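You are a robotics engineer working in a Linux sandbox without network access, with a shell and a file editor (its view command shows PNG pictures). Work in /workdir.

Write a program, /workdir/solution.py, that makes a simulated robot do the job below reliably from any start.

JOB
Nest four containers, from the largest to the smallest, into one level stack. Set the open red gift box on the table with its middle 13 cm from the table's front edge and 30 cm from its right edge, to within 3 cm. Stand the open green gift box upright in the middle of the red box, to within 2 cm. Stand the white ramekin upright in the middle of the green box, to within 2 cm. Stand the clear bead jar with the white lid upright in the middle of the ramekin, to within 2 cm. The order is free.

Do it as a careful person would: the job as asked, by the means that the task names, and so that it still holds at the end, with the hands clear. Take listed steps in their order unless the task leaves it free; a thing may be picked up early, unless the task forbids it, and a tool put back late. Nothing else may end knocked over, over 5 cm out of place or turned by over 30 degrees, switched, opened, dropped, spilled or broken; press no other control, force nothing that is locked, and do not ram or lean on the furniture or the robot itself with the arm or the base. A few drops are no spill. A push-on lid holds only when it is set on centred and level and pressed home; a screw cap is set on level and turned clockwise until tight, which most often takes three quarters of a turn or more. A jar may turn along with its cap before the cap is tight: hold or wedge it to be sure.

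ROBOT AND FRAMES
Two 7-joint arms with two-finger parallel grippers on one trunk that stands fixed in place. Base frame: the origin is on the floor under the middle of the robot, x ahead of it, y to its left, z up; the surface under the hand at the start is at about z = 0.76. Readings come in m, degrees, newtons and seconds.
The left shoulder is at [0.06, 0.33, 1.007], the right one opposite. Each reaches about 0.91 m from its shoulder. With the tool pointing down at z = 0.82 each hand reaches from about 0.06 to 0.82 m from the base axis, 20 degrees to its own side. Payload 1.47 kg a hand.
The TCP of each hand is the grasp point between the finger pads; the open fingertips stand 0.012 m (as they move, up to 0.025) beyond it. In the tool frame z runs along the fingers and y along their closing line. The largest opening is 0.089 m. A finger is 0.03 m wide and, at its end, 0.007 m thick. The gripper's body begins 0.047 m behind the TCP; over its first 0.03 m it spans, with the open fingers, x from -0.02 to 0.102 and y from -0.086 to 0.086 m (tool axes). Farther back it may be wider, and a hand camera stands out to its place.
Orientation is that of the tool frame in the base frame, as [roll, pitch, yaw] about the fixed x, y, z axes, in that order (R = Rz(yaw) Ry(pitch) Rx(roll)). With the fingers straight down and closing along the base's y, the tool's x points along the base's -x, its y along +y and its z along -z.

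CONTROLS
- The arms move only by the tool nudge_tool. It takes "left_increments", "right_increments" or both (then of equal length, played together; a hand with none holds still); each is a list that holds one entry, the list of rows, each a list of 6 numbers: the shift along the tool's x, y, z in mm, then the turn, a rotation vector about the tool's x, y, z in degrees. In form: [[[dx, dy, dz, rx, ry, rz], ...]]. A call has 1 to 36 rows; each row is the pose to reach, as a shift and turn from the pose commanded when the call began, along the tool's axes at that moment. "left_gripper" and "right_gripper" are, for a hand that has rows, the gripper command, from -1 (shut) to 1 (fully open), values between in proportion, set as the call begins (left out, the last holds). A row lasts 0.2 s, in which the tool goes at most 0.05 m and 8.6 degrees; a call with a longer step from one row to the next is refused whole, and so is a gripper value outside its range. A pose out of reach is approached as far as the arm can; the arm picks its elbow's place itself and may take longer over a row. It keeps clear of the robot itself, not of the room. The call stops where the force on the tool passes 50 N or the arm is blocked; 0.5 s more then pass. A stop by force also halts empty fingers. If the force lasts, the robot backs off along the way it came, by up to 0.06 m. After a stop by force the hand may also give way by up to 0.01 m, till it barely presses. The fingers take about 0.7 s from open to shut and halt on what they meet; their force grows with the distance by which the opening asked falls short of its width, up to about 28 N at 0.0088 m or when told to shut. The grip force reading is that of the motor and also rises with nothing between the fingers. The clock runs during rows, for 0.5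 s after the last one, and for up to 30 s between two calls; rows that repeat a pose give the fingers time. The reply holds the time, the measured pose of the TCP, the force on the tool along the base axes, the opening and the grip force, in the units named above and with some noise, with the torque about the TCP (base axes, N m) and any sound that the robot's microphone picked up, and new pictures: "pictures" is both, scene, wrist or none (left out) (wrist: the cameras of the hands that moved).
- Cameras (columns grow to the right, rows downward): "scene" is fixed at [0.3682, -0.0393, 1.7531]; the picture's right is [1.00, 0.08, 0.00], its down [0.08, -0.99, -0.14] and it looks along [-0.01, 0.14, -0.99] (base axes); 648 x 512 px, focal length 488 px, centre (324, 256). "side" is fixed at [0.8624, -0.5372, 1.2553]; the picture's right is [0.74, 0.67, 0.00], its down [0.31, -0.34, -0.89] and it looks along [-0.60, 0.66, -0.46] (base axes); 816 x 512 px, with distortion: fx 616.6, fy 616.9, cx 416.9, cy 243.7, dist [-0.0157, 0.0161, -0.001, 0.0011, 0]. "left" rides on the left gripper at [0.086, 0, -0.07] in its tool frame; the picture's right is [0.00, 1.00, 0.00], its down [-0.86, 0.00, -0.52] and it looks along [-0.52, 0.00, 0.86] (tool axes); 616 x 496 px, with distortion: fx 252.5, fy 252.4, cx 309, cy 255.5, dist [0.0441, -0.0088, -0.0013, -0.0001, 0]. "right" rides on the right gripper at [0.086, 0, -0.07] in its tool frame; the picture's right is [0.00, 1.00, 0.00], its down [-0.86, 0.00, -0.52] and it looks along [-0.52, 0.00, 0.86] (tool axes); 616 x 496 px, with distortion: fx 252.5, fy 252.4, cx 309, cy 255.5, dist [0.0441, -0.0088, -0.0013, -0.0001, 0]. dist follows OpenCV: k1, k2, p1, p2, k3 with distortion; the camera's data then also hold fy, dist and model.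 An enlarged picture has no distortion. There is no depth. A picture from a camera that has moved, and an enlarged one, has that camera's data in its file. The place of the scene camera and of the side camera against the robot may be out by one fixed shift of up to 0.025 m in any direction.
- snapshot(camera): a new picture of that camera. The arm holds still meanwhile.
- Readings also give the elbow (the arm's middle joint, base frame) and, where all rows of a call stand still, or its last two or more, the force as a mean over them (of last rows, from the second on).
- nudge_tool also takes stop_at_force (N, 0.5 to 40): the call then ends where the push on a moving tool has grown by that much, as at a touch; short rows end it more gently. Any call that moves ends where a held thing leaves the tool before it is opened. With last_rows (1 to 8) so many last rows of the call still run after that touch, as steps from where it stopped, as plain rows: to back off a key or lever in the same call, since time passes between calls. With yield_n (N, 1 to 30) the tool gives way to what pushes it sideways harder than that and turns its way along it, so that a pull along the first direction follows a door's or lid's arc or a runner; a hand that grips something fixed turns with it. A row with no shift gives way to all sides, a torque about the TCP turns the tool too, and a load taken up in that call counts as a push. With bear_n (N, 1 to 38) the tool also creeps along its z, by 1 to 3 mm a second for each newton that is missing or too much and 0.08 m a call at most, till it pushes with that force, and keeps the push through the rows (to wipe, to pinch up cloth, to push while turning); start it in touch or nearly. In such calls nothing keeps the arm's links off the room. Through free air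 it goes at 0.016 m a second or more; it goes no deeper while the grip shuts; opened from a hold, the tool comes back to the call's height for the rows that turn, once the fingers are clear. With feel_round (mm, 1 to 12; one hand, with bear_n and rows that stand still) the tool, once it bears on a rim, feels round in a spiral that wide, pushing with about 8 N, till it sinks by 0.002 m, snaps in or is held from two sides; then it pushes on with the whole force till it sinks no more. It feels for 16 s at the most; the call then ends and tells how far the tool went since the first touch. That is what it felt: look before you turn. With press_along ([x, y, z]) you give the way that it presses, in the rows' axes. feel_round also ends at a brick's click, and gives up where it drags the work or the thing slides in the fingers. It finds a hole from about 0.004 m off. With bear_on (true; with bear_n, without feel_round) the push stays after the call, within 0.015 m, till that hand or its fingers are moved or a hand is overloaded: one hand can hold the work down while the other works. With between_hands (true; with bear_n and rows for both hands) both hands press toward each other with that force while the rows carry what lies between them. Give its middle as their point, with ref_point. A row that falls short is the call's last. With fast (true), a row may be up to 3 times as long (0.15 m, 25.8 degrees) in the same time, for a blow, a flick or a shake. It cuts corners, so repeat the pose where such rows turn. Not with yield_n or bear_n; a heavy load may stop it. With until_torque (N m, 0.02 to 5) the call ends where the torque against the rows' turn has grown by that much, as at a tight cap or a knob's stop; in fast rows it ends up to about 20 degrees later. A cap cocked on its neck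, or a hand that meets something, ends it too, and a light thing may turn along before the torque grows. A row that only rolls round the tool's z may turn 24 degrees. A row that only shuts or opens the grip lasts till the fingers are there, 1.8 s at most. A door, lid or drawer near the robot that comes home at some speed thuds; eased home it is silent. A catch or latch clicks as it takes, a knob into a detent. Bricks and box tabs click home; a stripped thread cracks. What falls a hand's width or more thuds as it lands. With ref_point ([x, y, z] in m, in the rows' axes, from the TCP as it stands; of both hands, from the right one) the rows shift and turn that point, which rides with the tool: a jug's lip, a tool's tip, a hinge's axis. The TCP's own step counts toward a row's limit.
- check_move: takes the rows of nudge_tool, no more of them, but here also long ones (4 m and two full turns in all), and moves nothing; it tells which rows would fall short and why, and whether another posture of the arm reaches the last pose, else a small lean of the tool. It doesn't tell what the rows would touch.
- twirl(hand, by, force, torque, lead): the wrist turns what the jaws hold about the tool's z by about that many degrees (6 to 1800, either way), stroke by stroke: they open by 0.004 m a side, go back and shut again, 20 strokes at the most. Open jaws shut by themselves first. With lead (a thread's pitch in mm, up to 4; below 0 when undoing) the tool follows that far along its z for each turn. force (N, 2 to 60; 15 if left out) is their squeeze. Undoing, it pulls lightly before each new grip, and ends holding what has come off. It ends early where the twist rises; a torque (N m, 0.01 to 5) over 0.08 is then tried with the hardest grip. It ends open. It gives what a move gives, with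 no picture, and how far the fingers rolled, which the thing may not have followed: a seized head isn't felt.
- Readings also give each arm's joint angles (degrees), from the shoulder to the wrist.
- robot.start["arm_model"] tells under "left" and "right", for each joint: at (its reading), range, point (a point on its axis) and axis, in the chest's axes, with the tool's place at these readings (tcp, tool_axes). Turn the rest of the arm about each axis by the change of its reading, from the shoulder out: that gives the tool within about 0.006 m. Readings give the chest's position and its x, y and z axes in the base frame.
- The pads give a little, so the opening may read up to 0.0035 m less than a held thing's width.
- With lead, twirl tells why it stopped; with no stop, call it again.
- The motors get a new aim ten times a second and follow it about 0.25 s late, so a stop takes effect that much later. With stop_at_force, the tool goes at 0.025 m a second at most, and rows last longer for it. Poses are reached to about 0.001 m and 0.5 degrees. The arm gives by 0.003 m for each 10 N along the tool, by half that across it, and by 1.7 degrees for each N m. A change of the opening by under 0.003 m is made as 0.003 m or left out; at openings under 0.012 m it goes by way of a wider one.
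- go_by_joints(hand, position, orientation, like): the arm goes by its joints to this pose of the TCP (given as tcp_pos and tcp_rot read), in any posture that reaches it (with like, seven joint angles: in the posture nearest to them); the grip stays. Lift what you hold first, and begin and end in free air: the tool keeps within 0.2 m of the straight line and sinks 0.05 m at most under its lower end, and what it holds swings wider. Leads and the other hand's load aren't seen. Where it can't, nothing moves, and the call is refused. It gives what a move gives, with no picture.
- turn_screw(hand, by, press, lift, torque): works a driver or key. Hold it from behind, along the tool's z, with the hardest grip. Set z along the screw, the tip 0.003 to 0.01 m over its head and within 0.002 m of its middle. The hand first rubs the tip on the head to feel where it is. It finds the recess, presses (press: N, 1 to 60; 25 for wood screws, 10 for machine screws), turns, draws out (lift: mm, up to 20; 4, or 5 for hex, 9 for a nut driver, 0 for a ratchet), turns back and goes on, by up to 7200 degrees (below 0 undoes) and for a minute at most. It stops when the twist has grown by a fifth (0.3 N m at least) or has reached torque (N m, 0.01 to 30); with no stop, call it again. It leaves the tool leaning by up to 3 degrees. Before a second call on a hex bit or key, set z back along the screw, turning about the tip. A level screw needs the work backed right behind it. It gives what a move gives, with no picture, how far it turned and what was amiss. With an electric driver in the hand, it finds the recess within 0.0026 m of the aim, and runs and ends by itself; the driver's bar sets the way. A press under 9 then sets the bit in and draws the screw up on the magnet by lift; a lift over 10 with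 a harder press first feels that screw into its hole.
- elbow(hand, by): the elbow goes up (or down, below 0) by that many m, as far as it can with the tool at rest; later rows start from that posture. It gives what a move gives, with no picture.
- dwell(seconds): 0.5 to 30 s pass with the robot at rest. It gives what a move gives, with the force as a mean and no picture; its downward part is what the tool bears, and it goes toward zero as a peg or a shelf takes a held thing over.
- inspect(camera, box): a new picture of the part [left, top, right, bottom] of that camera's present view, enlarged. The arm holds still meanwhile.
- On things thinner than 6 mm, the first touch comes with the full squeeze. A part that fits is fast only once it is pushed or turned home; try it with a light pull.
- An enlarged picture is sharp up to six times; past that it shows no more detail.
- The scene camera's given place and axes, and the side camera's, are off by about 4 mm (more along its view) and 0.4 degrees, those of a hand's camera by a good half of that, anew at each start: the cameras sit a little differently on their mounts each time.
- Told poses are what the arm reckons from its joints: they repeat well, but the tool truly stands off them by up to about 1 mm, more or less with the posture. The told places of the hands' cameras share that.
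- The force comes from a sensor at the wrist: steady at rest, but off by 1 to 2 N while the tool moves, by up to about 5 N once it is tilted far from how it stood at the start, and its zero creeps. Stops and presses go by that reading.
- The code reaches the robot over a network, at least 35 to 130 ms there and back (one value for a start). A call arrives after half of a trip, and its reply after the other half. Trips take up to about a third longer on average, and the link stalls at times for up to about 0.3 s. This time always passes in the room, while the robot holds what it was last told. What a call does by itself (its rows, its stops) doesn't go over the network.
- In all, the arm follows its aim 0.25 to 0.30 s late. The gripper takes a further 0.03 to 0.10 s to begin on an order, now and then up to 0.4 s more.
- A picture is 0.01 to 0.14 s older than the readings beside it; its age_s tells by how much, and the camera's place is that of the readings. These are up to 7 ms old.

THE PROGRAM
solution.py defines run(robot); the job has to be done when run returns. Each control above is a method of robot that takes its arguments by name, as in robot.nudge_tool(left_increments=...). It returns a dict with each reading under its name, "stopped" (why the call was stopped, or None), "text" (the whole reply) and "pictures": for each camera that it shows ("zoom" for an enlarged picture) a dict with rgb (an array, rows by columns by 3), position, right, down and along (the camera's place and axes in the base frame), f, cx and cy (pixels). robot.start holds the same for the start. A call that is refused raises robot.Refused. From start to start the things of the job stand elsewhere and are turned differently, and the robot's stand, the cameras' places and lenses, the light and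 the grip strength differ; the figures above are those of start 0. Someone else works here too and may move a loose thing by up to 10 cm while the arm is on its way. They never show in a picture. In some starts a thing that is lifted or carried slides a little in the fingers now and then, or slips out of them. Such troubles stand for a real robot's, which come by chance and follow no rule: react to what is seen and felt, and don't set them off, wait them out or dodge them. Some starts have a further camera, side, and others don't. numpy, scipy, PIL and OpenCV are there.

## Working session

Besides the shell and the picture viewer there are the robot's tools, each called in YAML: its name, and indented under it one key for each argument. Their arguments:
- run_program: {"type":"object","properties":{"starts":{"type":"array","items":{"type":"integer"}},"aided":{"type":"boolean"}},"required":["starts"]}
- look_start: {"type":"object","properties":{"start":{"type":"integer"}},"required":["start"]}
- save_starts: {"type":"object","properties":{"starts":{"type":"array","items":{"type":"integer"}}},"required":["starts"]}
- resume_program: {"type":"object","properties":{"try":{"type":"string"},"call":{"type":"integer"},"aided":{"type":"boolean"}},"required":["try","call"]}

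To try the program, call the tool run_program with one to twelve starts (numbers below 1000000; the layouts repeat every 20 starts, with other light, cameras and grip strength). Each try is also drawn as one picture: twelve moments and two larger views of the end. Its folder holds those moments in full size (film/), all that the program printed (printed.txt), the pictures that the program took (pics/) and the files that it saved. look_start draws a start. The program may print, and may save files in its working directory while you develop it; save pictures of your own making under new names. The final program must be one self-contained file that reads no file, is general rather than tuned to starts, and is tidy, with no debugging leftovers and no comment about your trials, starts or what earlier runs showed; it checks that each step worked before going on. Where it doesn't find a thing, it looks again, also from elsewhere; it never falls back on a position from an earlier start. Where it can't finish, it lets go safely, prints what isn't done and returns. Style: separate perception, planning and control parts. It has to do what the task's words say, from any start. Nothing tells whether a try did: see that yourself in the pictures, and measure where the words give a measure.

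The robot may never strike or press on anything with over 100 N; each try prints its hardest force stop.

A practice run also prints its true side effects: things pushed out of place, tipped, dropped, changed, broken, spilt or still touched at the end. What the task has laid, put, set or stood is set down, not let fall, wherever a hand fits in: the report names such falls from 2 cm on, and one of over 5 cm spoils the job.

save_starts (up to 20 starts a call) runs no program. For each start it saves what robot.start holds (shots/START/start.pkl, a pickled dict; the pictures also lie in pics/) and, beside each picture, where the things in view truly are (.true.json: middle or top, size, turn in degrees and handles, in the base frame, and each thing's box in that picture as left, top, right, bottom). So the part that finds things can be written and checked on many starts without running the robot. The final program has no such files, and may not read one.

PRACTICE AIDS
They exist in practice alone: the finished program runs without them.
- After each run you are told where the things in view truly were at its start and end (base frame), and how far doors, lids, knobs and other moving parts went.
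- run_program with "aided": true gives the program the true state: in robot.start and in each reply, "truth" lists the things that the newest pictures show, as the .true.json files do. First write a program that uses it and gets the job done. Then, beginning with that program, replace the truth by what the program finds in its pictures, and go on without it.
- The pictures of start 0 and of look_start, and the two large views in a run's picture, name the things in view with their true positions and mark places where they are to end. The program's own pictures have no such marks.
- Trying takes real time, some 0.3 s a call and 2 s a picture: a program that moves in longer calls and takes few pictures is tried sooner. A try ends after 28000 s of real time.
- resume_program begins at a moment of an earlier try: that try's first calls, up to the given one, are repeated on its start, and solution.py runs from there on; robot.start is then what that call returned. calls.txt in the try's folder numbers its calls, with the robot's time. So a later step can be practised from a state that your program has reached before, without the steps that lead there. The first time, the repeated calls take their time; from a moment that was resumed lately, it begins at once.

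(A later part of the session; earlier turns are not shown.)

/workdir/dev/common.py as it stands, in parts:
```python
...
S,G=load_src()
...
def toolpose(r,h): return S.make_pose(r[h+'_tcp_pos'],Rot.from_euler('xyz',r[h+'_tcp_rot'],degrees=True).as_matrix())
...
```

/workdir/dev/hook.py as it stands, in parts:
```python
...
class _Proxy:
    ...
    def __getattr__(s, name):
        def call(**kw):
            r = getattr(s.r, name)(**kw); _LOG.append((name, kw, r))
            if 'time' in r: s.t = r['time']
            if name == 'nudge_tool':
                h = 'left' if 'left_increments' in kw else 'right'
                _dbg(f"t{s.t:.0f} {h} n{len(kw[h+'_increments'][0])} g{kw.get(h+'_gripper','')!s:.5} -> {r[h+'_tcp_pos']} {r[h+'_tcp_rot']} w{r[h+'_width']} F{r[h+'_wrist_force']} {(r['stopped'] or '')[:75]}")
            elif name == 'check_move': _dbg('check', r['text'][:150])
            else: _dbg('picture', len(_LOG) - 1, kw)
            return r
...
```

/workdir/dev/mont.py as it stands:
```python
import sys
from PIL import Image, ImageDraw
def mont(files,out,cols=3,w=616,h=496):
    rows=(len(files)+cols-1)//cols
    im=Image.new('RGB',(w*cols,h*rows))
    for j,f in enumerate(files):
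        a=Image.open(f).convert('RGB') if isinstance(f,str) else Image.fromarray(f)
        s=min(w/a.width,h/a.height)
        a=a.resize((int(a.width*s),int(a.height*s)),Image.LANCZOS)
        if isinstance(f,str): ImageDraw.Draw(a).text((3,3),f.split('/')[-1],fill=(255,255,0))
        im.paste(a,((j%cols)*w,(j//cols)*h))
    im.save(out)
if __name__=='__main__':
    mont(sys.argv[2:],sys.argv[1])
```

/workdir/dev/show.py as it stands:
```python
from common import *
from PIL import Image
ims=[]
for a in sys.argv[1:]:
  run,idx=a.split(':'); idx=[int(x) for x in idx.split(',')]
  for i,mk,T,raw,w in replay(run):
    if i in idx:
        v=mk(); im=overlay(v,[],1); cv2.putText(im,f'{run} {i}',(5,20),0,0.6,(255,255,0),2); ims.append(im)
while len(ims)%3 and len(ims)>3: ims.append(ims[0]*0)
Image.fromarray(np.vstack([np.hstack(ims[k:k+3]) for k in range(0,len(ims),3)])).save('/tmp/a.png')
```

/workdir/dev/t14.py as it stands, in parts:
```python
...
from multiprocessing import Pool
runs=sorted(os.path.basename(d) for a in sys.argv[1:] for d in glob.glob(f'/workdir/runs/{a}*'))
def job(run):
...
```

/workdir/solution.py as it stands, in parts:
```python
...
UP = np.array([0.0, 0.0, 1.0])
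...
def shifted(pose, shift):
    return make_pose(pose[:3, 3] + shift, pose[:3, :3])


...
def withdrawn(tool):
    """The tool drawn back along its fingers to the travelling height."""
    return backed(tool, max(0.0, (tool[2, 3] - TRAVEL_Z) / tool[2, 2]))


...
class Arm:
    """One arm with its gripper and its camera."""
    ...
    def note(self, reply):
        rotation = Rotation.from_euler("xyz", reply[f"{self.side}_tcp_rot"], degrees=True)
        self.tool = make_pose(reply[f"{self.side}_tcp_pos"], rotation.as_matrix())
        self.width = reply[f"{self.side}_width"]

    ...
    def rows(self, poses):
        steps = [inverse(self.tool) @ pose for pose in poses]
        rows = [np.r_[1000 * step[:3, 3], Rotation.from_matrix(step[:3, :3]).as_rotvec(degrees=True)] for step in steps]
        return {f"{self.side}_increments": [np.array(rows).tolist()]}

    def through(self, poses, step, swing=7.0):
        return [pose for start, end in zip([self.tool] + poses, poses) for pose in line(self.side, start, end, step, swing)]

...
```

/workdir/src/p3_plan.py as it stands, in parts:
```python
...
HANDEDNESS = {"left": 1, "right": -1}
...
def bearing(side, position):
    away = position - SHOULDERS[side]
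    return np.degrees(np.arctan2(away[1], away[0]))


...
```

```bash
cd /workdir; grep -v "      fit" runs/015_start23/debug.txt | cut -c1-260 | tail -22; python - <<'E'
import pickle
L=pickle.load(open('/workdir/runs/015_start23/log.pkl','rb'))
for n,kw,r in L[-14:]:
    if n=='nudge_tool': print(r.get('left_joint angles'), r['stopped'])
print(L[-1][2]['text'][:900])
E
echo; grep -v "      fit" runs/015_start237/debug.txt | cut -c1-190 | awk '/PLAN green/{c++} c>=1' | head -70
```

```text
picture 17 {'camera': 'left'}
   track red box: [0.4305, 0.1699, 0.7598] yaw -0.1 tilt 0.0 TRUE [0.43, 0.17] z0.76 yaw -90.0 tilt 0
t36 left n4 g-1.0 -> [0.4296, 0.101, 0.7935] [-180.0, 0.0, 179.5] w0.0027 F[0.2, 0.3, 0.5] 
t37 left n3 g -> [0.4297, 0.1006, 0.8138] [-179.9, 0.0, 179.5] w0.0027 F[0.0, 0.2, -0.5] 
picture 20 {'camera': 'left'}
   held_pose red box: [0.4311, 0.1692, 0.7799] yaw -1.5 tilt 0.4 TRUE [0.431, 0.17] z0.78 yaw -90.0 tilt 0 hold [-0.8 68.6 33.8]
t42 left n17 g -> [0.4299, -0.1187, 0.8147] [-179.5, -0.1, -178.6] w0.0027 F[-0.1, -0.3, -0.8] 
t44 left n8 g -> [0.4296, -0.1185, 0.7935] [-179.9, 0.0, -179.1] w0.0027 F[0.1, 0.2, 0.7] stopped in row 7 (left hand): the force on the tool changed by as much as w
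t46 left n4 g-0.64 -> [0.4296, -0.1185, 0.7935] [-179.4, -0.1, -179.1] w0.016 F[0.2, 0.1, 0.0] 
t47 left n8 g -> [0.431, -0.1164, 0.895] [-179.4, -0.1, -179.1] w0.016 F[0.0, -0.1, 0.7] 
SETBACK the left hand did not get where it was sent
t49 left n5 g -> [0.4324, -0.1154, 0.9141] [-179.4, 0.0, -178.6] w0.016 F[0.2, -0.1, 0.0] 
SETBACK the left hand did not get where it was sent
t50 left n5 g -> [0.4338, -0.1148, 0.933] [-179.3, 0.0, -178.1] w0.016 F[0.2, 0.0, 0.1] 
SETBACK the left hand did not get where it was sent
t51 left n4 g -> [0.4353, -0.113, 0.9509] [-178.8, 0.3, -178.1] w0.016 F[0.1, -0.1, 0.1] 
SETBACK the left hand did not get where it was sent
t52 left n3 g -> [0.4357, -0.1125, 0.9615] [-178.8, 0.4, -178.1] w0.016 F[0.1, -0.2, 0.2] 
SETBACK the left hand did not get where it was sent
t53 left n3 g -> [0.4366, -0.1115, 0.9717] [-178.8, 0.3, -177.6] w0.016 F[0.2, -0.1, 0.2] 
SETBACK the left hand did not get where it was sent
t57 left n17 g1.0 -> [0.3379, 0.48, 1.0476] [-179.8, -0.2, -151.7] w0.0888 F[0.0, -0.1, 0.1] 
[138.0, -39.8, -105.1, 132.0, -53.5, 50.3, -111.0] None
[135.0, -38.8, -100.7, 131.8, -50.7, 52.6, -112.6] None
[175.4, -75.4, -94.8, 94.9, -75.7, 83.7, -89.7] None
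[175.7, -77.8, -95.6, 95.2, -78.3, 83.3, -89.5] stopped in row 7 (left hand): the force on the tool changed by as much as was asked; the commanded pose now lies on the row's line, as far along as the tool got
[175.2, -78.0, -95.5, 95.6, -78.4, 82.8, -89.5] None
[175.2, -65.2, -92.6, 91.9, -65.2, 86.2, -93.3] None
[175.4, -62.4, -92.8, 90.5, -62.4, 86.7, -94.1] None
[175.7, -59.3, -93.4, 89.0, -59.2, 86.9, -95.0] None
[175.2, -61.5, -89.0, 87.8, -61.8, 90.7, -94.4] None
[175.3, -56.9, -92.2, 87.1, -57.1, 88.5, -96.3] None
[175.6, -58.5, -89.6, 85.7, -58.7, 91.5, -95.5] None
[79.0, -88.3, -41.6, 125.0, -55.4, 126.4, -115.1] None
time: 57.4
left_tcp_pos: [0.3379, 0.48, 1.0476]
left_tcp_rot: [-179.8, -0.2, -151.7]
left_wrist_force: [0.0, -0.1, 0.1]
left_wrist_torque: [0.02, 0.0, 0.0]
left_width: 0.0888
left_grip_force: 0.0
left_joint angles: [79.0, -88.3, -41.6, 125.0, -55.4, 126.4, -115.1]
left_elbow: [0.0391, 0.623, 1.0549]
right_tcp_pos: [0.3378, -0.4798, 1.0489]
right_tcp_rot: [179.7, -0.1, 152.0]
right_wrist_force: [0.1, 0.2, 0.0]
right_wrist_torque: [-0.03, 0.02, 0.0]
right_width: 0.0888
right_grip_force: 0.0
right_joint angles: [48.2, -59.9, -46.1, 129.2, -38.8, 98.3, -138.1]
right_elbow: [-0.069, -0.5309, 1.1851]
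left joints allow a turn about the tool's z of: [80.0, -350.0]
chest position: [-0.0, 0.0002, 1.0071]
chest axes: [[1.0, 0.0001, 0.0], [-0.0001, 1.0, 0.0], [0.0, 0.0, 1.0]]

PLAN green box left cost 0.16 heading 90 lean 0 goal [0.3318, -0.098, 0.76] yaw 0.0 tilt 0.0
t53 left n14 g-0.64 -> [0.4179, 0.3283, 0.9795] [179.7, 0.2, -89.9] w0.0163 F[-0.3, -0.4, 0.1] 
t54 left n1 g -> [0.4178, 0.3284, 0.9397] [-179.9, 0.0, -89.9] w0.0163 F[-0.4, -0.2, 0.0] 
t58 left n16 g -> [0.4185, 0.3287, 0.8603] [-179.8, 0.0, -89.9] w0.0163 F[-0.5, -0.5, 0.2] 
picture 33 {'camera': 'left'}
   track green box: [0.3691, 0.3292, 0.7604] yaw 90.2 tilt 0.1 TRUE [0.369, 0.329] z0.76 yaw -90.0 tilt 0
t61 left n13 g -> [0.4175, 0.3299, 0.8] [179.8, 0.2, -89.9] w0.0163 F[-0.1, -0.4, 0.5] 
picture 35 {'camera': 'left'}
   track green box: [0.3691, 0.3292, 0.7605] yaw 90.2 tilt 0.1 TRUE [0.369, 0.329] z0.76 yaw -90.0 tilt 0
t62 left n4 g-1.0 -> [0.4174, 0.3299, 0.8] [179.9, 0.2, -89.9] w0.0028 F[-0.3, -0.4, 0.6] 
t64 left n3 g -> [0.4173, 0.3297, 0.8204] [179.9, 0.2, -89.9] w0.0028 F[0.1, -0.8, -0.9] 
picture 38 {'camera': 'left'}
   held_pose green box: [0.3685, 0.3289, 0.7813] yaw 90.3 tilt 0.2 TRUE [0.368, 0.329] z0.78 yaw -90.0 tilt 0 hold [ 0.9 48.7 39.2]
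t68 left n17 g -> [0.3958, 0.1099, 0.8184] [179.9, 0.2, -90.0] w0.0028 F[-0.7, 0.1, -0.6] 
picture 40 {'camera': 'left'}
   held_pose green box: [0.3472, 0.1091, 0.7796] yaw 90.3 tilt 0.4 TRUE [0.347, 0.109] z0.778 yaw -90.0 tilt 0 hold [ 0.9 48.6 38.9]
t70 left n17 g -> [0.3892, 0.0379, 0.8623] [179.9, 0.2, -90.3] w0.0 F[-0.6, -0.7, -0.1] stopped in row 8 (left hand): the held thing left the tool; the commanded p
SETBACK the green box has slipped out of the fingers
t72 left n4 g-0.64 -> [0.3892, 0.0378, 0.8622] [179.9, 0.2, -90.4] w0.0161 F[-0.6, -0.5, -0.1] 
t74 left n6 g -> [0.3894, 0.0372, 0.9808] [180.0, 0.1, -90.4] w0.0161 F[-0.2, -0.1, 0.0] 
t77 left n14 g1.0 -> [0.3606, 0.0378, 0.9795] [-180.0, 0.0, 179.8] w0.0888 F[0.2, -0.3, -0.2] 
picture 45 {'camera': 'left'}
   seek green box: [0.3432, 0.047, 0.7602] yaw 89.7 tilt 0.0 TRUE [0.343, 0.064] z0.76 yaw -90.0 tilt 0
t81 left n13 g1.0 -> [0.3356, 0.4793, 1.0507] [-179.9, -0.1, -151.3] w0.0888 F[-0.2, -0.5, -0.1] 
t84 right n11 g1.0 -> [0.3516, -0.0967, 0.9794] [-179.9, -0.1, -180.0] w0.0888 F[-0.2, 0.0, 0.1] 
picture 48 {'camera': 'right'}
   seek red box: [0.3316, -0.0971, 0.7601] yaw -0.2 tilt 0.0 TRUE [0.332, -0.097] z0.76 yaw 90.0 tilt 0
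t86 right n11 g1.0 -> [0.3381, -0.4802, 1.0502] [179.6, 0.2, 151.6] w0.0888 F[0.0, -0.1, 0.0] 
t90 left n12 g1.0 -> [0.3623, 0.0463, 0.9785] [180.0, -0.2, 180.0] w0.0888 F[-0.1, -0.1, -0.3] 
picture 51 {'camera': 'left'}
   seek green box: [0.3435, 0.0487, 0.7603] yaw 89.9 tilt 0.0 TRUE [0.343, 0.064] z0.76 yaw -90.0 tilt 0
check every row is in reach
PLAN green box left cost 0.12 heading 90 lean 0 goal [0.3318, -0.098, 0.76] yaw 0.0 tilt 0.0
t93 left n14 g-0.64 -> [0.3918, 0.0491, 0.98] [-179.9, 0.3, -90.2] w0.0156 F[-0.4, -0.1, 0.0] 
t94 left n2 g -> [0.3916, 0.0478, 0.94] [-179.9, 0.0, -90.3] w0.0156 F[-0.5, -0.4, 0.4] 
t98 left n16 g -> [0.3926, 0.0494, 0.8604] [-180.0, -0.1, -89.7] w0.0156 F[-0.2, -0.4, -0.3] 
picture 56 {'camera': 'left'}
   track green box: [0.3427, 0.0648, 0.7604] yaw 90.0 tilt 0.0 TRUE [0.343, 0.064] z0.76 yaw -90.0 tilt 0
t102 left n15 g -> [0.3908, 0.0648, 0.7996] [180.0, -0.1, -90.3] w0.0156 F[-0.1, -0.4, 0.1] 
picture 58 {'camera': 'left'}
   track green box: [0.3434, 0.064, 0.7616] yaw 89.9 tilt 0.1 TRUE [0.343, 0.064] z0.76 yaw -90.0 tilt 0
t104 left n4 g-1.0 -> [0.391, 0.0648, 0.7999] [180.0, -0.1, -90.2] w0.0028 F[0.0, -0.4, 0.1] 
t105 left n3 g -> [0.391, 0.0651, 0.8198] [180.0, -0.1, -90.2] w0.0028 F[0.0, -0.3, -0.9] 
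picture 61 {'camera': 'left'}
   held_pose green box: [0.3425, 0.0648, 0.7812] yaw 90.0 tilt 0.6 TRUE [0.342, 0.064] z0.78 yaw -90.0 tilt 0 hold [ 0.4 48.5 38.6]
t109 left n14 g -> [0.3767, -0.0977, 0.8603] [179.8, -0.5, -90.3] w0.0028 F[-0.2, -0.4, -0.4] 
picture 63 {'camera': 'left'}
   held_pose green box: [0.3279, -0.0989, 0.8287] yaw 89.8 tilt 18.2 TRUE [0.328, -0.102] z0.764 yaw -90.0 tilt 29 hold [ 1.1 48.6 31.8]
SETBACK the green box has gone askew in the fingers
t115 left n14 g -> [0.3822, 0.0833, 0.8229] [179.8, -19.2, -90.6] w0.0028 F[-0.4, -1.5, 6.0] 
t116 left n10 g -> [0.3816, 0.0844, 0.8228] [179.9, -19.1, -90.5] w0.0028 F[0.4, 0.3, 1.1] stopped in row 2 (left hand): the force on the tool changed by as much as w
t118 left n4 g-0.77 -> [0.3812, 0.0835, 0.8225] [179.7, -18.5, -90.4] w0.0099 F[-0.1, -0.6, 0.2] 
t120 left n7 g -> [0.3819, 0.1372, 0.9804] [179.8, -18.5, -90.3] w0.0099 F[-0.5, -0.5, 0.2] 
t123 left n15 g1.0 -> [0.3534, 0.0735, 0.9802] [179.9, -0.4, -179.9] w0.0888 F[0.0, 0.0, -0.1] 
picture 69 {'camera': 'left'}
   seek green box: [0.332, 0.0623, 0.7639] yaw 89.9 tilt 0.0 TRUE [0.332, 0.062] z0.76 yaw -90.0 tilt 2
t127 left n12 g1.0 -> [0.3383, 0.4792, 1.0478] [-179.6, 0.1, -152.0] w0.0888 F[-0.1, -0.2, 0.1] 
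t130 right n11 g1.0 -> [0.3506, -0.097, 0.9793] [-179.9, 0.0, -179.9] w0.0888 F[-0.2, -0.2, -0.2] 
picture 72 {'camera': 'right'}
   seek red box: None TRUE [0.333, 0.007] z0.76 yaw -95.0 tilt 90
t140 right n4 g1.0 -> [0.3198, -0.0495, 1.0799] [-180.0, 0.0, -179.9] w0.0888 F[0.1, -0.2, -0.3] 
picture 74 {'camera': 'right'}
picture 75 {'camera': 'scene'}
   locate red box: None TRUE [0.333, 0.007] z0.76 yaw -95.0 tilt 90
   seek red box: None TRUE [0.333, 0.007] z0.76 yaw -95.0 tilt 90
t153 right n7 g1.0 -> [0.3395, -0.2607, 1.0797] [179.9, 0.0, -179.9] w0.0888 F[0.1, 0.1, -0.1] 
picture 77 {'camera': 'right'}
picture 78 {'camera': 'scene'}
   locate red box: None TRUE [0.333, 0.007] z0.76 yaw -95.0 tilt 90
   seek red box: None TRUE [0.333, 0.007] z0.76 yaw -95.0 tilt 90
```

View /workdir/runs/015_start237/film.png

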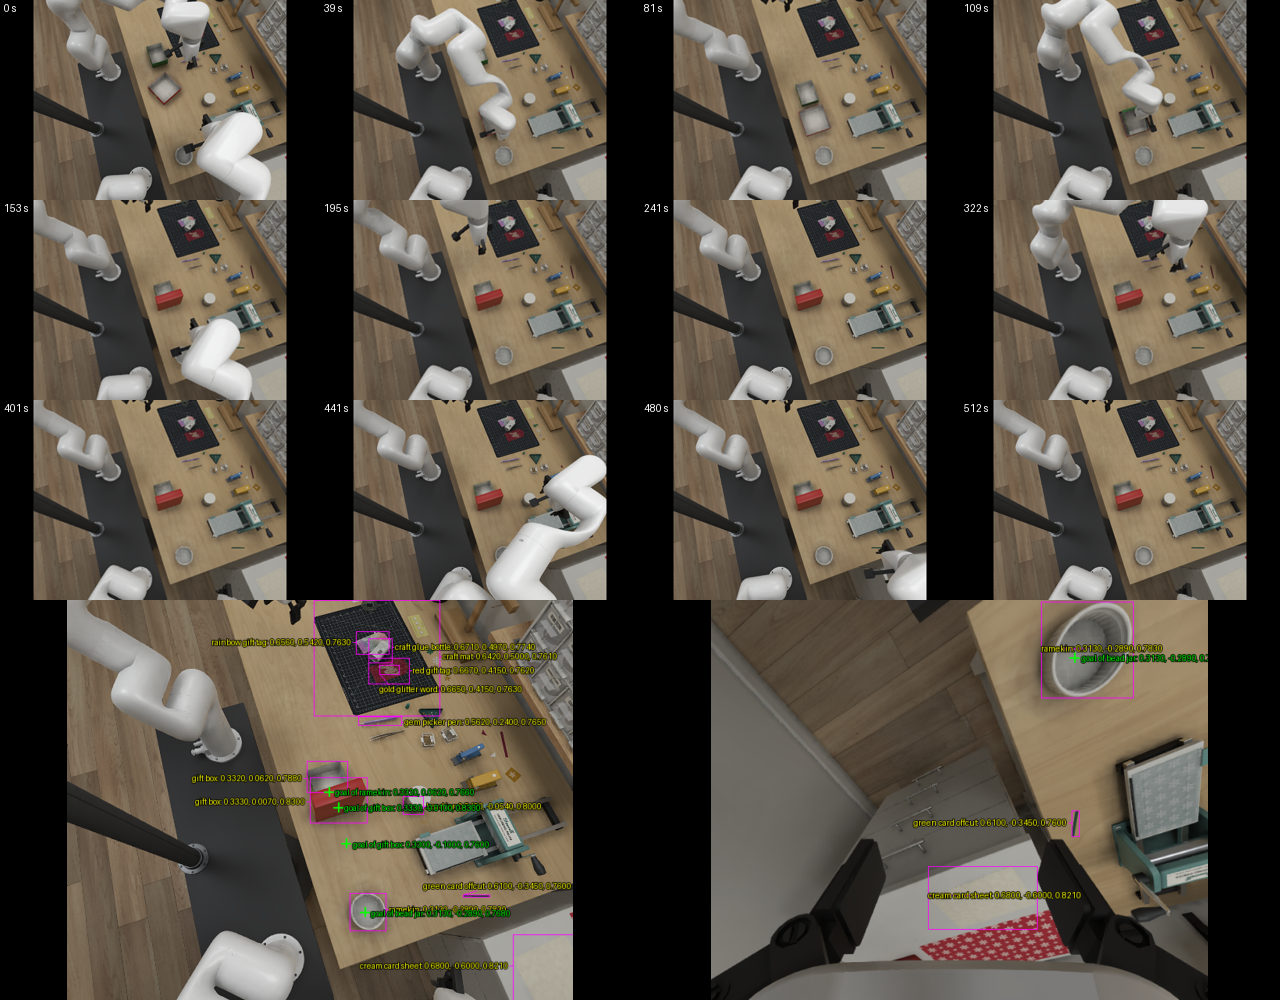

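```bash
cd /workdir/dev; python - <<'E'
import pickle,json
L=pickle.load(open('/workdir/runs/015_start23/log.pkl','rb'))
for n,kw,r in L[21:26]:
    if n=='nudge_tool': print({k:v for k,v in r.items() if k not in('text','pictures','truth') and not k.startswith(('right','chest'))}); print([l for l in r['text'].split('\n') if not l.startswith(('left_','right_','chest','time'))])
print([j['range'] for j in L[0][2]['arm_model']['left']['joints']] if 'joints' in L[0][2]['arm_model']['left'] else L[0][2]['arm_model']['left'])
print([j['range'] for j in L[0][2]['arm_model']['right']['joints']] if 'joints' in L[0][2]['arm_model']['left'] else '')
L=pickle.load(open('/workdir/runs/015_start237/log.pkl','rb'))
for t in L[63][2]['truth']:
    if t['name']=='gift box': print(t)
E
python show.py 015_start237:45,51,61,63,69,72
```

```text
{'stopped': None, 'time': 41.7, 'left_tcp_pos': [0.4299, -0.1187, 0.8147], 'left_tcp_rot': [-179.5, -0.1, -178.6], 'left_wrist_force': [-0.1, -0.3, -0.8], 'left_wrist_torque': [-0.02, -0.01, 0.0], 'left_width': 0.0027, 'left_grip_force': 25.3, 'left_joint angles': [175.4, -75.4, -94.8, 94.9, -75.7, 83.7, -89.7], 'left_elbow': [0.348, 0.301, 1.0769], "left joints allow a turn about the tool's z of": [80.0, -260.0]}
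["left joints allow a turn about the tool's z of: [80.0, -260.0]"]
{'stopped': "stopped in row 7 (left hand): the force on the tool changed by as much as was asked; the commanded pose now lies on the row's line, as far along as the tool got", 'time': 43.8, 'left_tcp_pos': [0.4296, -0.1185, 0.7935], 'left_tcp_rot': [-179.9, 0.0, -179.1], 'left_wrist_force': [0.1, 0.2, 0.7], 'left_wrist_torque': [0.07, 0.01, -0.01], 'left_width': 0.0027, 'left_grip_force': 24.7, 'left_joint angles': [175.7, -77.8, -95.6, 95.2, -78.3, 83.3, -89.5], 'left_elbow': [0.3509, 0.2999, 1.0641], "left joints allow a turn about the tool's z of": [80.0, -260.0], 'stopped in row 7 (left hand)': "the force on the tool changed by as much as was asked; the commanded pose now lies on the row's line, as far along as the tool got"}
["left joints allow a turn about the tool's z of: [80.0, -260.0]", "stopped in row 7 (left hand): the force on the tool changed by as much as was asked; the commanded pose now lies on the row's line, as far along as the tool got"]
{'stopped': None, 'time': 45.5, 'left_tcp_pos': [0.4296, -0.1185, 0.7935], 'left_tcp_rot': [-179.4, -0.1, -179.1], 'left_wrist_force': [0.2, 0.1, 0.0], 'left_mean force': [0.15, -0.01, 0.2], 'left_wrist_torque': [0.0, 0.02, 0.01], 'left_width': 0.016, 'left_grip_force': 0.1, 'left_joint angles': [175.2, -78.0, -95.5, 95.6, -78.4, 82.8, -89.5], 'left_elbow': [0.3509, 0.3021, 1.0629], "left joints allow a turn about the tool's z of": [80.0, -260.0]}
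["left joints allow a turn about the tool's z of: [80.0, -260.0]"]
{'stopped': None, 'time': 47.3, 'left_tcp_pos': [0.431, -0.1164, 0.895], 'left_tcp_rot': [-179.4, -0.1, -179.1], 'left_wrist_force': [0.0, -0.1, 0.7], 'left_wrist_torque': [0.01, 0.0, 0.02], 'left_width': 0.016, 'left_grip_force': 0.0, 'left_joint angles': [175.2, -65.2, -92.6, 91.9, -65.2, 86.2, -93.3], 'left_elbow': [0.3311, 0.3, 1.127], 'left hand out of reach, approached as far as the arm can': 'row 6 (row 6: joint 1 at its end (1 is at the shoulder); short by 0.019 m and 0.0 degrees)', "left joints allow a turn about the tool's z of": [80.0, -260.0]}
['left hand out of reach, approached as far as the arm can: row 6 (row 6: joint 1 at its end (1 is at the shoulder); short by 0.019 m and 0.0 degrees)', "left joints allow a turn about the tool's z of: [80.0, -260.0]"]
{'stopped': None, 'time': 48.6, 'left_tcp_pos': [0.4324, -0.1154, 0.9141], 'left_tcp_rot': [-179.4, 0.0, -178.6], 'left_wrist_force': [0.2, -0.1, 0.0], 'left_wrist_torque': [0.01, 0.03, 0.01], 'left_width': 0.016, 'left_grip_force': 0.2, 'left_joint angles': [175.4, -62.4, -92.8, 90.5, -62.4, 86.7, -94.1], 'left_elbow': [0.3241, 0.2989, 1.1398], 'left hand out of reach, approached as far as the arm can': 'row 3 (row 3: joint 1 at its end (1 is at the shoulder); short by 0.015 m and 0.0 degrees)', "left joints allow a turn about the tool's z of": [80.0, -270.0]}
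['left hand out of reach, approached as far as the arm can: row 3 (row 3: joint 1 at its end (1 is at the shoulder); short by 0.015 m and 0.0 degrees)', "left joints allow a turn about the tool's z of: [80.0, -270.0]"]
{'at': [121.71, -34.64, -92.05, 103.4, -35.55, 77.78, -142.21], 'range': [[-175.0, 175.0], [-116.0, 118.0], [-175.0, 175.0], [-3.0, 181.0], [-175.0, 175.0], [-95.0, 178.0], [-175.0, 175.0]], 'point': [[0.06, 0.33, 0.0], [0.06, 0.33, 0.0], [0.1475, 0.4717, 0.2411], [0.193, 0.4454, 0.24], [0.4958, 0.2679, 0.2296], [0.4958, 0.2679, 0.2296], [0.556, 0.2213, 0.1327]], 'axis': [[0.0, 0.0, -1.0], [0.8507, -0.5256, 0.0], [-0.2988, -0.4836, -0.8227], [0.4017, 0.7183, -0.5681], [-0.7729, 0.5987, 0.2104], [0.6124, 0.7905, 0.0003], [-0.0012, 0.0005, 1.0]], 'slides': [False, False, False, False, False, False, False], 'tcp': [0.5561, 0.2212, -0.0171], 'tool_axes': [[-1.0, -0.0005, -0.0012], [-0.0005, 1.0, -0.0005], [0.0012, -0.0005, -1.0]]}

{'name': 'gift box', 'centre': [0.332, -0.1, 0.781], 'size': [0.141, 0.141, 0.042], 'yaw': 90.0, 'tilt': 0, 'foot_top_z': [0.76, 0.802]}
{'name': 'gift box', 'centre': [0.328, -0.102, 0.818], 'size': [0.131, 0.101, 0.052], 'yaw': -90.0, 'tilt': 29, 'foot_top_z': [0.764, 0.873]}
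{'name': 'gift box', 'top': [0.332, -0.1, 0.764], 'size': [0.134, 0.134], 'yaw': 90.0}
```

View /tmp/a.png

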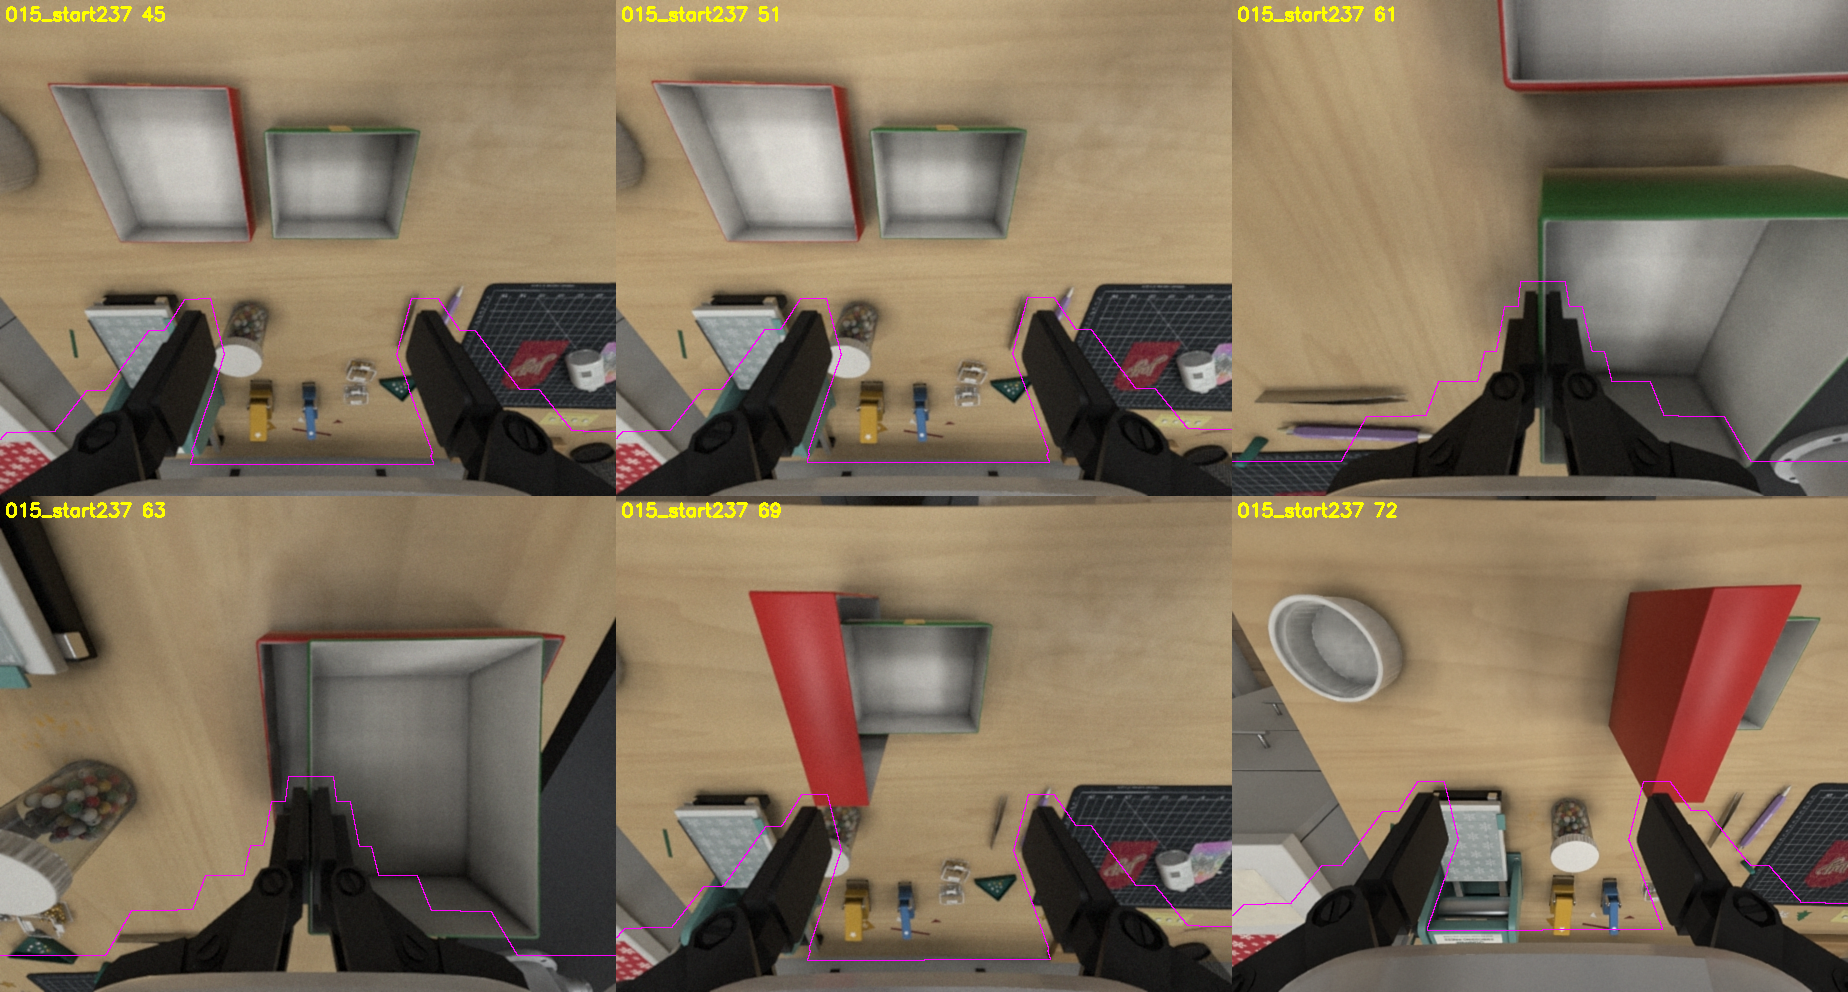

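```bash
cd /workdir/dev; cat > t23.py <<'E'
from common import *
lo=np.array([-175,-116,-175,-3,-175,-95,-175]); hi=np.array([175,118,175,181,175,178,175])
D=[]
for d in sorted(sum([glob.glob(f'/workdir/runs/{a}*') for a in sys.argv[1:]],[])):
    L=pickle.load(open(d+'/log.pkl','rb')); n=0; near={}
    for name,kw,r in L:
        if name!='nudge_tool': continue
        h='left' if 'left_increments' in kw else 'right'; q=np.array(r[h+'_joint angles']); t=toolpose(r,h)
        D.append((h,q,t,r[h+'_elbow'],d.split('/')[-1]))
        if 'out of reach' in r['text']: n+=1
        m=np.minimum(q-lo,hi-q)
        for j in np.flatnonzero(m<4): near[f'{h[0]}{j+1}']=near.get(f'{h[0]}{j+1}',0)+1
    if n or near: print(d.split('/')[-1][1:].replace('_start','_'),n,near,end='; ')
pickle.dump(D,open('/tmp/D23.pkl','wb'))
print()
for h in('left','right'):
    print(h)
    X=np.array([(S.HANDEDNESS[h]*S.bearing(h,t[:3,3]),q[0],e[2],q[1],q[2]) for hh,q,t,e,_ in D if hh==h])
    for b in range(-70,40,10):
        k=(X[:,0]>=b)&(X[:,0]<b+10)
        if k.any(): print(b,k.sum(),'j1',np.percentile(X[k,1],[0,50,100]).round(),'elbow z',np.percentile(X[k,2],[0,50,100]).round(2))
E
python t23.py 005 006 007 008 009 015; grep -B8 "seek green box: .0.3432" ../runs/015_start237/debug.txt | cut -c1-110; grep "fit.*tilt 18\.2" ../runs/015_start237/debug.txt | sort -r | head -3
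```

```text
06_0 0 {'l7': 6}; 06_5 0 {'l7': 3}; 06_8 0 {'l7': 1}; 07_15 0 {'r7': 4}; 07_19 0 {'l7': 1, 'r1': 1}; 08_0 0 {'l1': 5}; 08_1 0 {'l7': 1}; 08_2 0 {'l7': 1}; 08_3 0 {'l7': 1}; 09_20 0 {'r7': 3, 'l7': 6}; 09_22 0 {'l7': 7}; 09_28 0 {'l7': 1}; 15_23 6 {'l1': 9}; 15_235 0 {'r7': 4}; 15_237 0 {'l7': 4}; 15_240 0 {'l7': 6}; 
left
-70 77 j1 [26. 51. 60.] elbow z [1.2  1.24 1.3 ]
-60 530 j1 [ 12.  51. 176.] elbow z [1.06 1.27 1.3 ]
-50 420 j1 [ 11.  48. 176.] elbow z [1.14 1.29 1.31]
-40 350 j1 [ 11.  44. 159.] elbow z [1.16 1.28 1.31]
-30 247 j1 [ 18.  39. 119.] elbow z [1.14 1.26 1.3 ]
-20 124 j1 [-2. 21. 98.] elbow z [1.15 1.29 1.3 ]
-10 185 j1 [-1. 20. 68.] elbow z [1.21 1.3  1.31]
0 80 j1 [-3. 21. 95.] elbow z [1.07 1.28 1.3 ]
10 13 j1 [ 6. 13. 15.] elbow z [1.27 1.3  1.3 ]
20 165 j1 [-11.  20.  87.] elbow z [1.03 1.26 1.28]
right
-60 9 j1 [ 76. 109. 127.] elbow z [1.23 1.29 1.3 ]
-50 164 j1 [-67.  95. 165.] elbow z [1.21 1.29 1.3 ]
-40 300 j1 [-92. 101. 168.] elbow z [1.2  1.28 1.3 ]
-30 132 j1 [-104.   75.  174.] elbow z [0.98 1.26 1.3 ]
-20 255 j1 [-111.   78.  133.] elbow z [0.98 1.25 1.3 ]
-10 129 j1 [-116.   87.  121.] elbow z [0.99 1.24 1.3 ]
0 18 j1 [-116.   80.   93.] elbow z [1.   1.2  1.27]
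20 172 j1 [-131.   48.   67.] elbow z [1.1  1.18 1.25]
SETBACK the green box has slipped out of the fingers
t72 left n4 g-0.64 -> [0.3892, 0.0378, 0.8622] [179.9, 0.2, -90.4] w0.0161 F[-0.6, -0.5, -0.1] 
t74 left n6 g -> [0.3894, 0.0372, 0.9808] [180.0, 0.1, -90.4] w0.0161 F[-0.2, -0.1, 0.0] 
t77 left n14 g1.0 -> [0.3606, 0.0378, 0.9795] [-180.0, 0.0, 179.8] w0.0888 F[0.2, -0.3, -0.2] 
picture 45 {'camera': 'left'}
      fit s0.52 v1.00 c0.19 [0.3431, 0.0397, 0.7602] yaw 89.6 tilt 0.0
      fit s0.52 v1.00 c0.19 [0.3431, 0.0397, 0.7602] yaw 89.6 tilt 0.0
      fit s0.85 v1.00 c-0.06 [0.3432, 0.047, 0.7602] yaw 89.7 tilt 0.0
   seek green box: [0.3432, 0.047, 0.7602] yaw 89.7 tilt 0.0 TRUE [0.343, 0.064] z0.76 yaw -90.0 tilt 0
      fit s0.82 v0.28 c-0.03 [0.3279, -0.0989, 0.8287] yaw 89.8 tilt 18.2
      fit s0.81 v0.25 c-0.03 [0.328, -0.0995, 0.8332] yaw 89.8 tilt 18.2
      fit s0.67 v0.35 c-0.03 [0.3279, -0.0983, 0.8242] yaw 89.8 tilt 18.2
```

```bash
cd /workdir; sed -n 18,26p runs/015_start23/calls.txt | cut -c1-150; cat src/p*.py > solution.py; cat >> solution.py <<'E'

def run(robot):
    arm = Arm(robot, "left")
    def show(tag, r):
        arm.note(r); print(tag, r['left_tcp_pos'], r['left_tcp_rot'], r['left_joint angles'], r['left_elbow'], [l[:200] for l in r['text'].split('\n') if 'reach' in l or 'elbow ' in l])
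    low = arm.tool.copy(); top = withdrawn(low)
    print(robot.check_move(**arm.rows(arm.through([top], 0.04)))['text'][:400])
    show('fine', robot.nudge_tool(**arm.rows(arm.through([top], 0.008))))
    show('back', robot.nudge_tool(**arm.rows(arm.through([shifted(low, UP * 0.06)], 0.02))))
    show('elbow up', robot.elbow(hand='left', by=0.1))
    show('elbow down', robot.elbow(hand='left', by=-0.08))
    show('coarse', robot.nudge_tool(**arm.rows(arm.through([top], 0.04))))
E
```

```text
18 36.1 s nudge_tool
19 37.4 s nudge_tool
20 37.5 s snapshot
21 41.7 s nudge_tool
22 43.8 s nudge_tool
23 45.5 s nudge_tool
24 47.3 s nudge_tool
25 48.6 s nudge_tool
26 49.9 s nudge_tool
```

resume_program:
  try: "015_start23"
  call: 21

```text
start 23: the program ran to its end; ended at 49 s after 6 calls; force stops 0; side effects: gift box is still touched; picture: runs/016_start23/film.png
truly, at the start (base frame, m): gift box middle [0.43, 0.17, 0.781], turned -90.0 degrees; table front strip top [0.435, 0.55, 0.76], turned -90.0 degrees; gift box middle [0.392, 0.329, 0.786], turned -90.0 degrees; gift box top [0.43, 0.17, 0.764], turned -90.0 degrees; ramekin middle [0.457, -0.231, 0.783], turned -77.0 degrees; bead jar middle [0.71, 0.024, 0.8], turned -63.0 degrees; dish top [0.457, -0.231, 0.768], turned -77.0 degrees; steel tweezers middle [0.662, 0.232, 0.764], turned 177.0 degrees; tweezer leg middle [0.671, 0.237, 0.764], turned to -0.0 degrees (shut 0.0, open 5.0); gem picker pen middle [0.662, 0.29, 0.765], turned 83.0 degrees; bead jar lid middle [0.71, 0.024, 0.838], turned -63.0 degrees; gold gem box lid middle [0.773, 0.175, 0.776], turned to -0.0 degrees (shut 0.0, open 150.0); glue cap middle [0.765, 0.31, 0.77], turned -90.0 degrees; gold gem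 box middle [0.775, 0.175, 0.768], turned -104.0 degrees; triangular gem tray middle [0.835, 0.257, 0.764], turned -78.0 degrees; silver gem box lid middle [0.843, 0.172, 0.776], turned to -0.0 degrees (shut 0.0, open 150.0)
truly, at the end (base frame, m): gift box middle [0.43, -0.049, 0.866], turned -88.0 degrees; table front strip top [0.435, 0.55, 0.76], turned -90.0 degrees; gift box middle [0.392, 0.329, 0.786], turned -90.0 degrees; gift box top [0.43, -0.049, 0.849], turned -88.0 degrees; ramekin middle [0.457, -0.231, 0.783], turned -77.0 degrees; bead jar middle [0.71, 0.024, 0.8], turned -63.0 degrees; dish top [0.457, -0.231, 0.768], turned -77.0 degrees; embossing folder lid middle [0.689, -0.154, 0.798], turned to -0.0 degrees (shut 0.0, open 115.0); press bed middle [0.69, -0.155, 0.791], slid to 0.0 (shut 0.0, open 0.21); bead jar lid middle [0.71, 0.024, 0.838], turned -63.0 degrees; green card offcut middle [0.71, -0.295, 0.76], turned -19.0 degrees; press roller middle [0.815, -0.155, 0.817], turned to 0.0 degrees (shut 0.0, open 360.0); press crank middle [0.815, -0.253, 0.884], turned to 0.0 degrees (shut 0.0, open 360.0); steel tweezers middle [0.662, 0.232, 0.764], turned 177.0 degrees; tweezer leg middle [0.671, 0.237, 0.764], turned to -0.0 degrees (shut 0.0, open 5.0)
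truly, parts that move: tweezer leg turns from 0 (shut) to 5 (open) degrees: -0 at the start, -0 to -0 on the way, -0 at the end; gold gem box lid turns from 0 (shut) to 150 (open) degrees: -0 at the start, -0 to -0 on the way, -0 at the end; silver gem box lid turns from 0 (shut) to 150 (open) degrees: -0 at the start, -0 to -0 on the way, -0 at the end; embossing folder lid turns from 0 (shut) to 115 (open) degrees: -0 at the start, -0 to -0 on the way, -0 at the end; press bed slides from 0 (shut) to 210 (open) mm: 0 at the start, 0 to 0 on the way, 0 at the end; press roller turns from 0 (shut) to 360 (open) degrees: 0 at the start, 0 to 0 on the way, 0 at the end; press crank turns from 0 (shut) to 360 (open) degrees: 0 at the start, 0 to 0 on the way, 0 at the end
left hand would fall short: row 3, 4, 5 (row 3: joint 1 at its end (1 is at the shoulder); short by 0.022 m and 0.0 degrees; another posture of the arm reaches the last pose)
fine [0.4317, -0.1163, 0.8933] [-179.5, -0.1, -178.7] [175.4, -65.0, -93.1, 91.7, -65.0, 86.0, -93.0] [0.3302, 0.299, 1.1279] ['left hand out of reach, approached as far as the arm can: row 11 (row 11: joint 1 at its end (1 is at the shoulder); short by 0.008 m and 0.0 degrees)']
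back [0.4313, -0.1185, 0.8749] [-179.4, -0.1, -178.2] [175.5, -70.9, -90.4, 92.3, -70.9, 88.3, -90.6] [0.34, 0.2991, 1.102] []
elbow up [0.431, -0.1179, 0.8748] [-179.3, -0.1, -178.2] [175.3, -69.7, -91.4, 92.7, -69.7, 87.1, -90.9] [0.3389, 0.3, 1.1068] ['left hand out of reach, approached as far as the arm can: row 1']
elbow down [0.4311, -0.118, 0.8748] [-179.3, -0.1, -178.2] [175.3, -71.8, -89.6, 92.5, -71.7, 88.9, -90.4] [0.3423, 0.3003, 1.099] ['left hand out of reach, approached as far as the arm can: row 1']
coarse [0.4311, -0.1179, 0.8795] [-179.3, -0.1, -178.2] [175.4, -71.4, -89.3, 92.2, -71.3, 89.2, -90.6] [0.3411, 0.3, 1.101] ['left hand out of reach, approached as far as the arm can: row 1 (row 1: joint 1 at its end (1 is at the shoulder); short by 0.03 m and 0.0 degrees)']
```

```bash
cd /workdir/dev; python - <<'E'
from common import *
D=pickle.load(open('/tmp/D23.pkl','rb'))
np.set_printoptions(suppress=True,linewidth=150)
for h in('left','right'):
    P=np.array([np.r_[q,e] for hh,q,t,e,_ in D if hh==h and abs(t[1,3])>0.47 and abs(t[2,3]-1.05)<0.005]); P=P[np.argsort(P[:,0])]
    print(h,len(P)); print(P[np.linspace(0,len(P)-1,9).astype(int)].round(2))
    P=np.array([np.r_[q,e] for hh,q,t,e,_ in D if hh==h and t[2,3]<0.86]); P=P[np.argsort(P[:,0])]
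    print('low',len(P)); print(P[np.linspace(0,len(P)-1,11).astype(int)].round(2))
E
```

```text
left 158
[[ -10.9   -33.    -13.3   132.2    -7.1    80.2  -172.6    -0.06    0.32    1.28]
 [   1.7   -35.8   -22.4   132.3   -12.9    81.7  -166.2    -0.07    0.35    1.27]
 [   8.    -37.    -26.6   131.9   -15.9    82.5  -163.3    -0.07    0.37    1.27]
 [  15.1   -40.    -31.4   132.2   -19.7    83.7  -159.4    -0.08    0.4     1.26]
 [  20.3   -41.6   -34.4   131.2   -22.2    85.4  -156.6    -0.08    0.41    1.25]
 [  21.    -42.2   -34.9   131.6   -22.8    85.4  -155.9    -0.08    0.42    1.25]
 [  29.    -45.5   -39.4   130.8   -26.8    87.7  -151.5    -0.08    0.45    1.24]
 [  37.    -51.2   -42.8   130.4   -31.8    91.6  -145.7    -0.08    0.48    1.22]
 [  87.2   -93.5   -37.4   123.2   -57.6   134.4  -109.5     0.08    0.63    1.03]]
low 940
[[  -3.    -22.4    -6.1   171.     -5.2    31.3   -94.1    -0.      0.33    1.3 ]
 [  19.1   -11.9    -2.6   157.5    -0.8    34.6   -72.7     0.05    0.34    1.3 ]
 [  27.4     6.3    12.4   137.6    -1.8    36.6   -49.2     0.13    0.28    1.29]
 [  33.6    51.6   -11.4    67.5     4.7    51.   -155.3     0.28    0.19    1.15]
 [  40.6    33.     18.6   101.8   -13.6    47.3   -25.1     0.2     0.19    1.23]
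 [  44.4    30.6    19.1   103.9   -13.4    47.8  -109.9     0.18    0.18    1.23]
 [  47.8    30.3   -14.3   100.      0.     41.1  -144.      0.2     0.2     1.23]
 [  53.4    19.     -8.1   112.4     3.7    49.4   -47.8     0.15    0.22    1.27]
 [  59.4    21.2    -1.9   118.5     1.1    40.3   -32.9     0.14    0.2     1.26]
 [  70.1    -1.8   -34.1   145.6    -2.3    35.6   -52.5     0.1     0.31    1.3 ]
 [ 175.7   -77.8   -95.6    95.2   -78.3    83.3   -89.5     0.35    0.3     1.06]]
right 172
[[-130.7    61.1   133.9   129.2   -39.8    99.1  -137.     -0.07   -0.54    1.18]
 [  42.2   -54.4   -44.6   129.6   -34.9    94.5  -142.6    -0.08   -0.5     1.21]
 [  47.5   -59.2   -45.8   129.1   -38.3    98.   -138.6    -0.07   -0.53    1.19]
 [  47.9   -59.6   -45.9   129.    -38.7    98.5  -138.     -0.07   -0.53    1.19]
 [  48.2   -59.4   -45.8   129.    -38.7    98.6  -138.     -0.07   -0.53    1.19]
 [  49.4   -60.9   -46.3   128.9   -39.5    99.4  -137.2    -0.07   -0.54    1.18]
 [  52.2   -63.1   -46.1   128.5   -41.3   101.6  -134.7    -0.06   -0.55    1.17]
 [  57.    -67.8   -46.7   127.9   -44.1   105.6  -131.     -0.05   -0.57    1.15]
 [  66.8   -76.8   -45.4   126.6   -49.6   114.4  -123.7    -0.02   -0.6     1.11]]
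low 394
[[-103.8    93.4    81.6   153.7   -58.     53.   -145.8     0.04   -0.63    0.98]
 [  57.7   -18.6   -37.7   163.5   -20.     35.9   -81.5     0.06   -0.39    1.3 ]
 [  68.6    36.    -45.9   103.6    31.4    53.9  -170.7     0.17   -0.16    1.22]
 [  78.      8.7   -37.1   137.4     4.1    37.5  -142.3     0.11   -0.25    1.29]
 [  84.7    10.5   -48.2   127.2    11.4    46.5   -60.4     0.11   -0.25    1.29]
 [  95.3     0.    -49.7   145.2    -3.2    37.1  -131.4     0.1    -0.29    1.3 ]
 [ 102.1   -24.9   -73.7   146.1   -33.9    46.6  -126.1     0.13   -0.43    1.28]
 [ 111.5   -26.4   -94.9   138.9   -41.4    47.8  -132.9     0.16   -0.44    1.27]
 [ 121.1   -39.   -108.3   126.3   -52.2    53.8  -134.5     0.2    -0.47    1.22]
 [ 144.    -13.7  -109.3   139.1    11.7    24.3   -67.8     0.16   -0.34    1.29]
 [ 167.9   -52.5  -126.     84.3   -44.5    66.1  -130.5     0.31   -0.34    1.16]]
```

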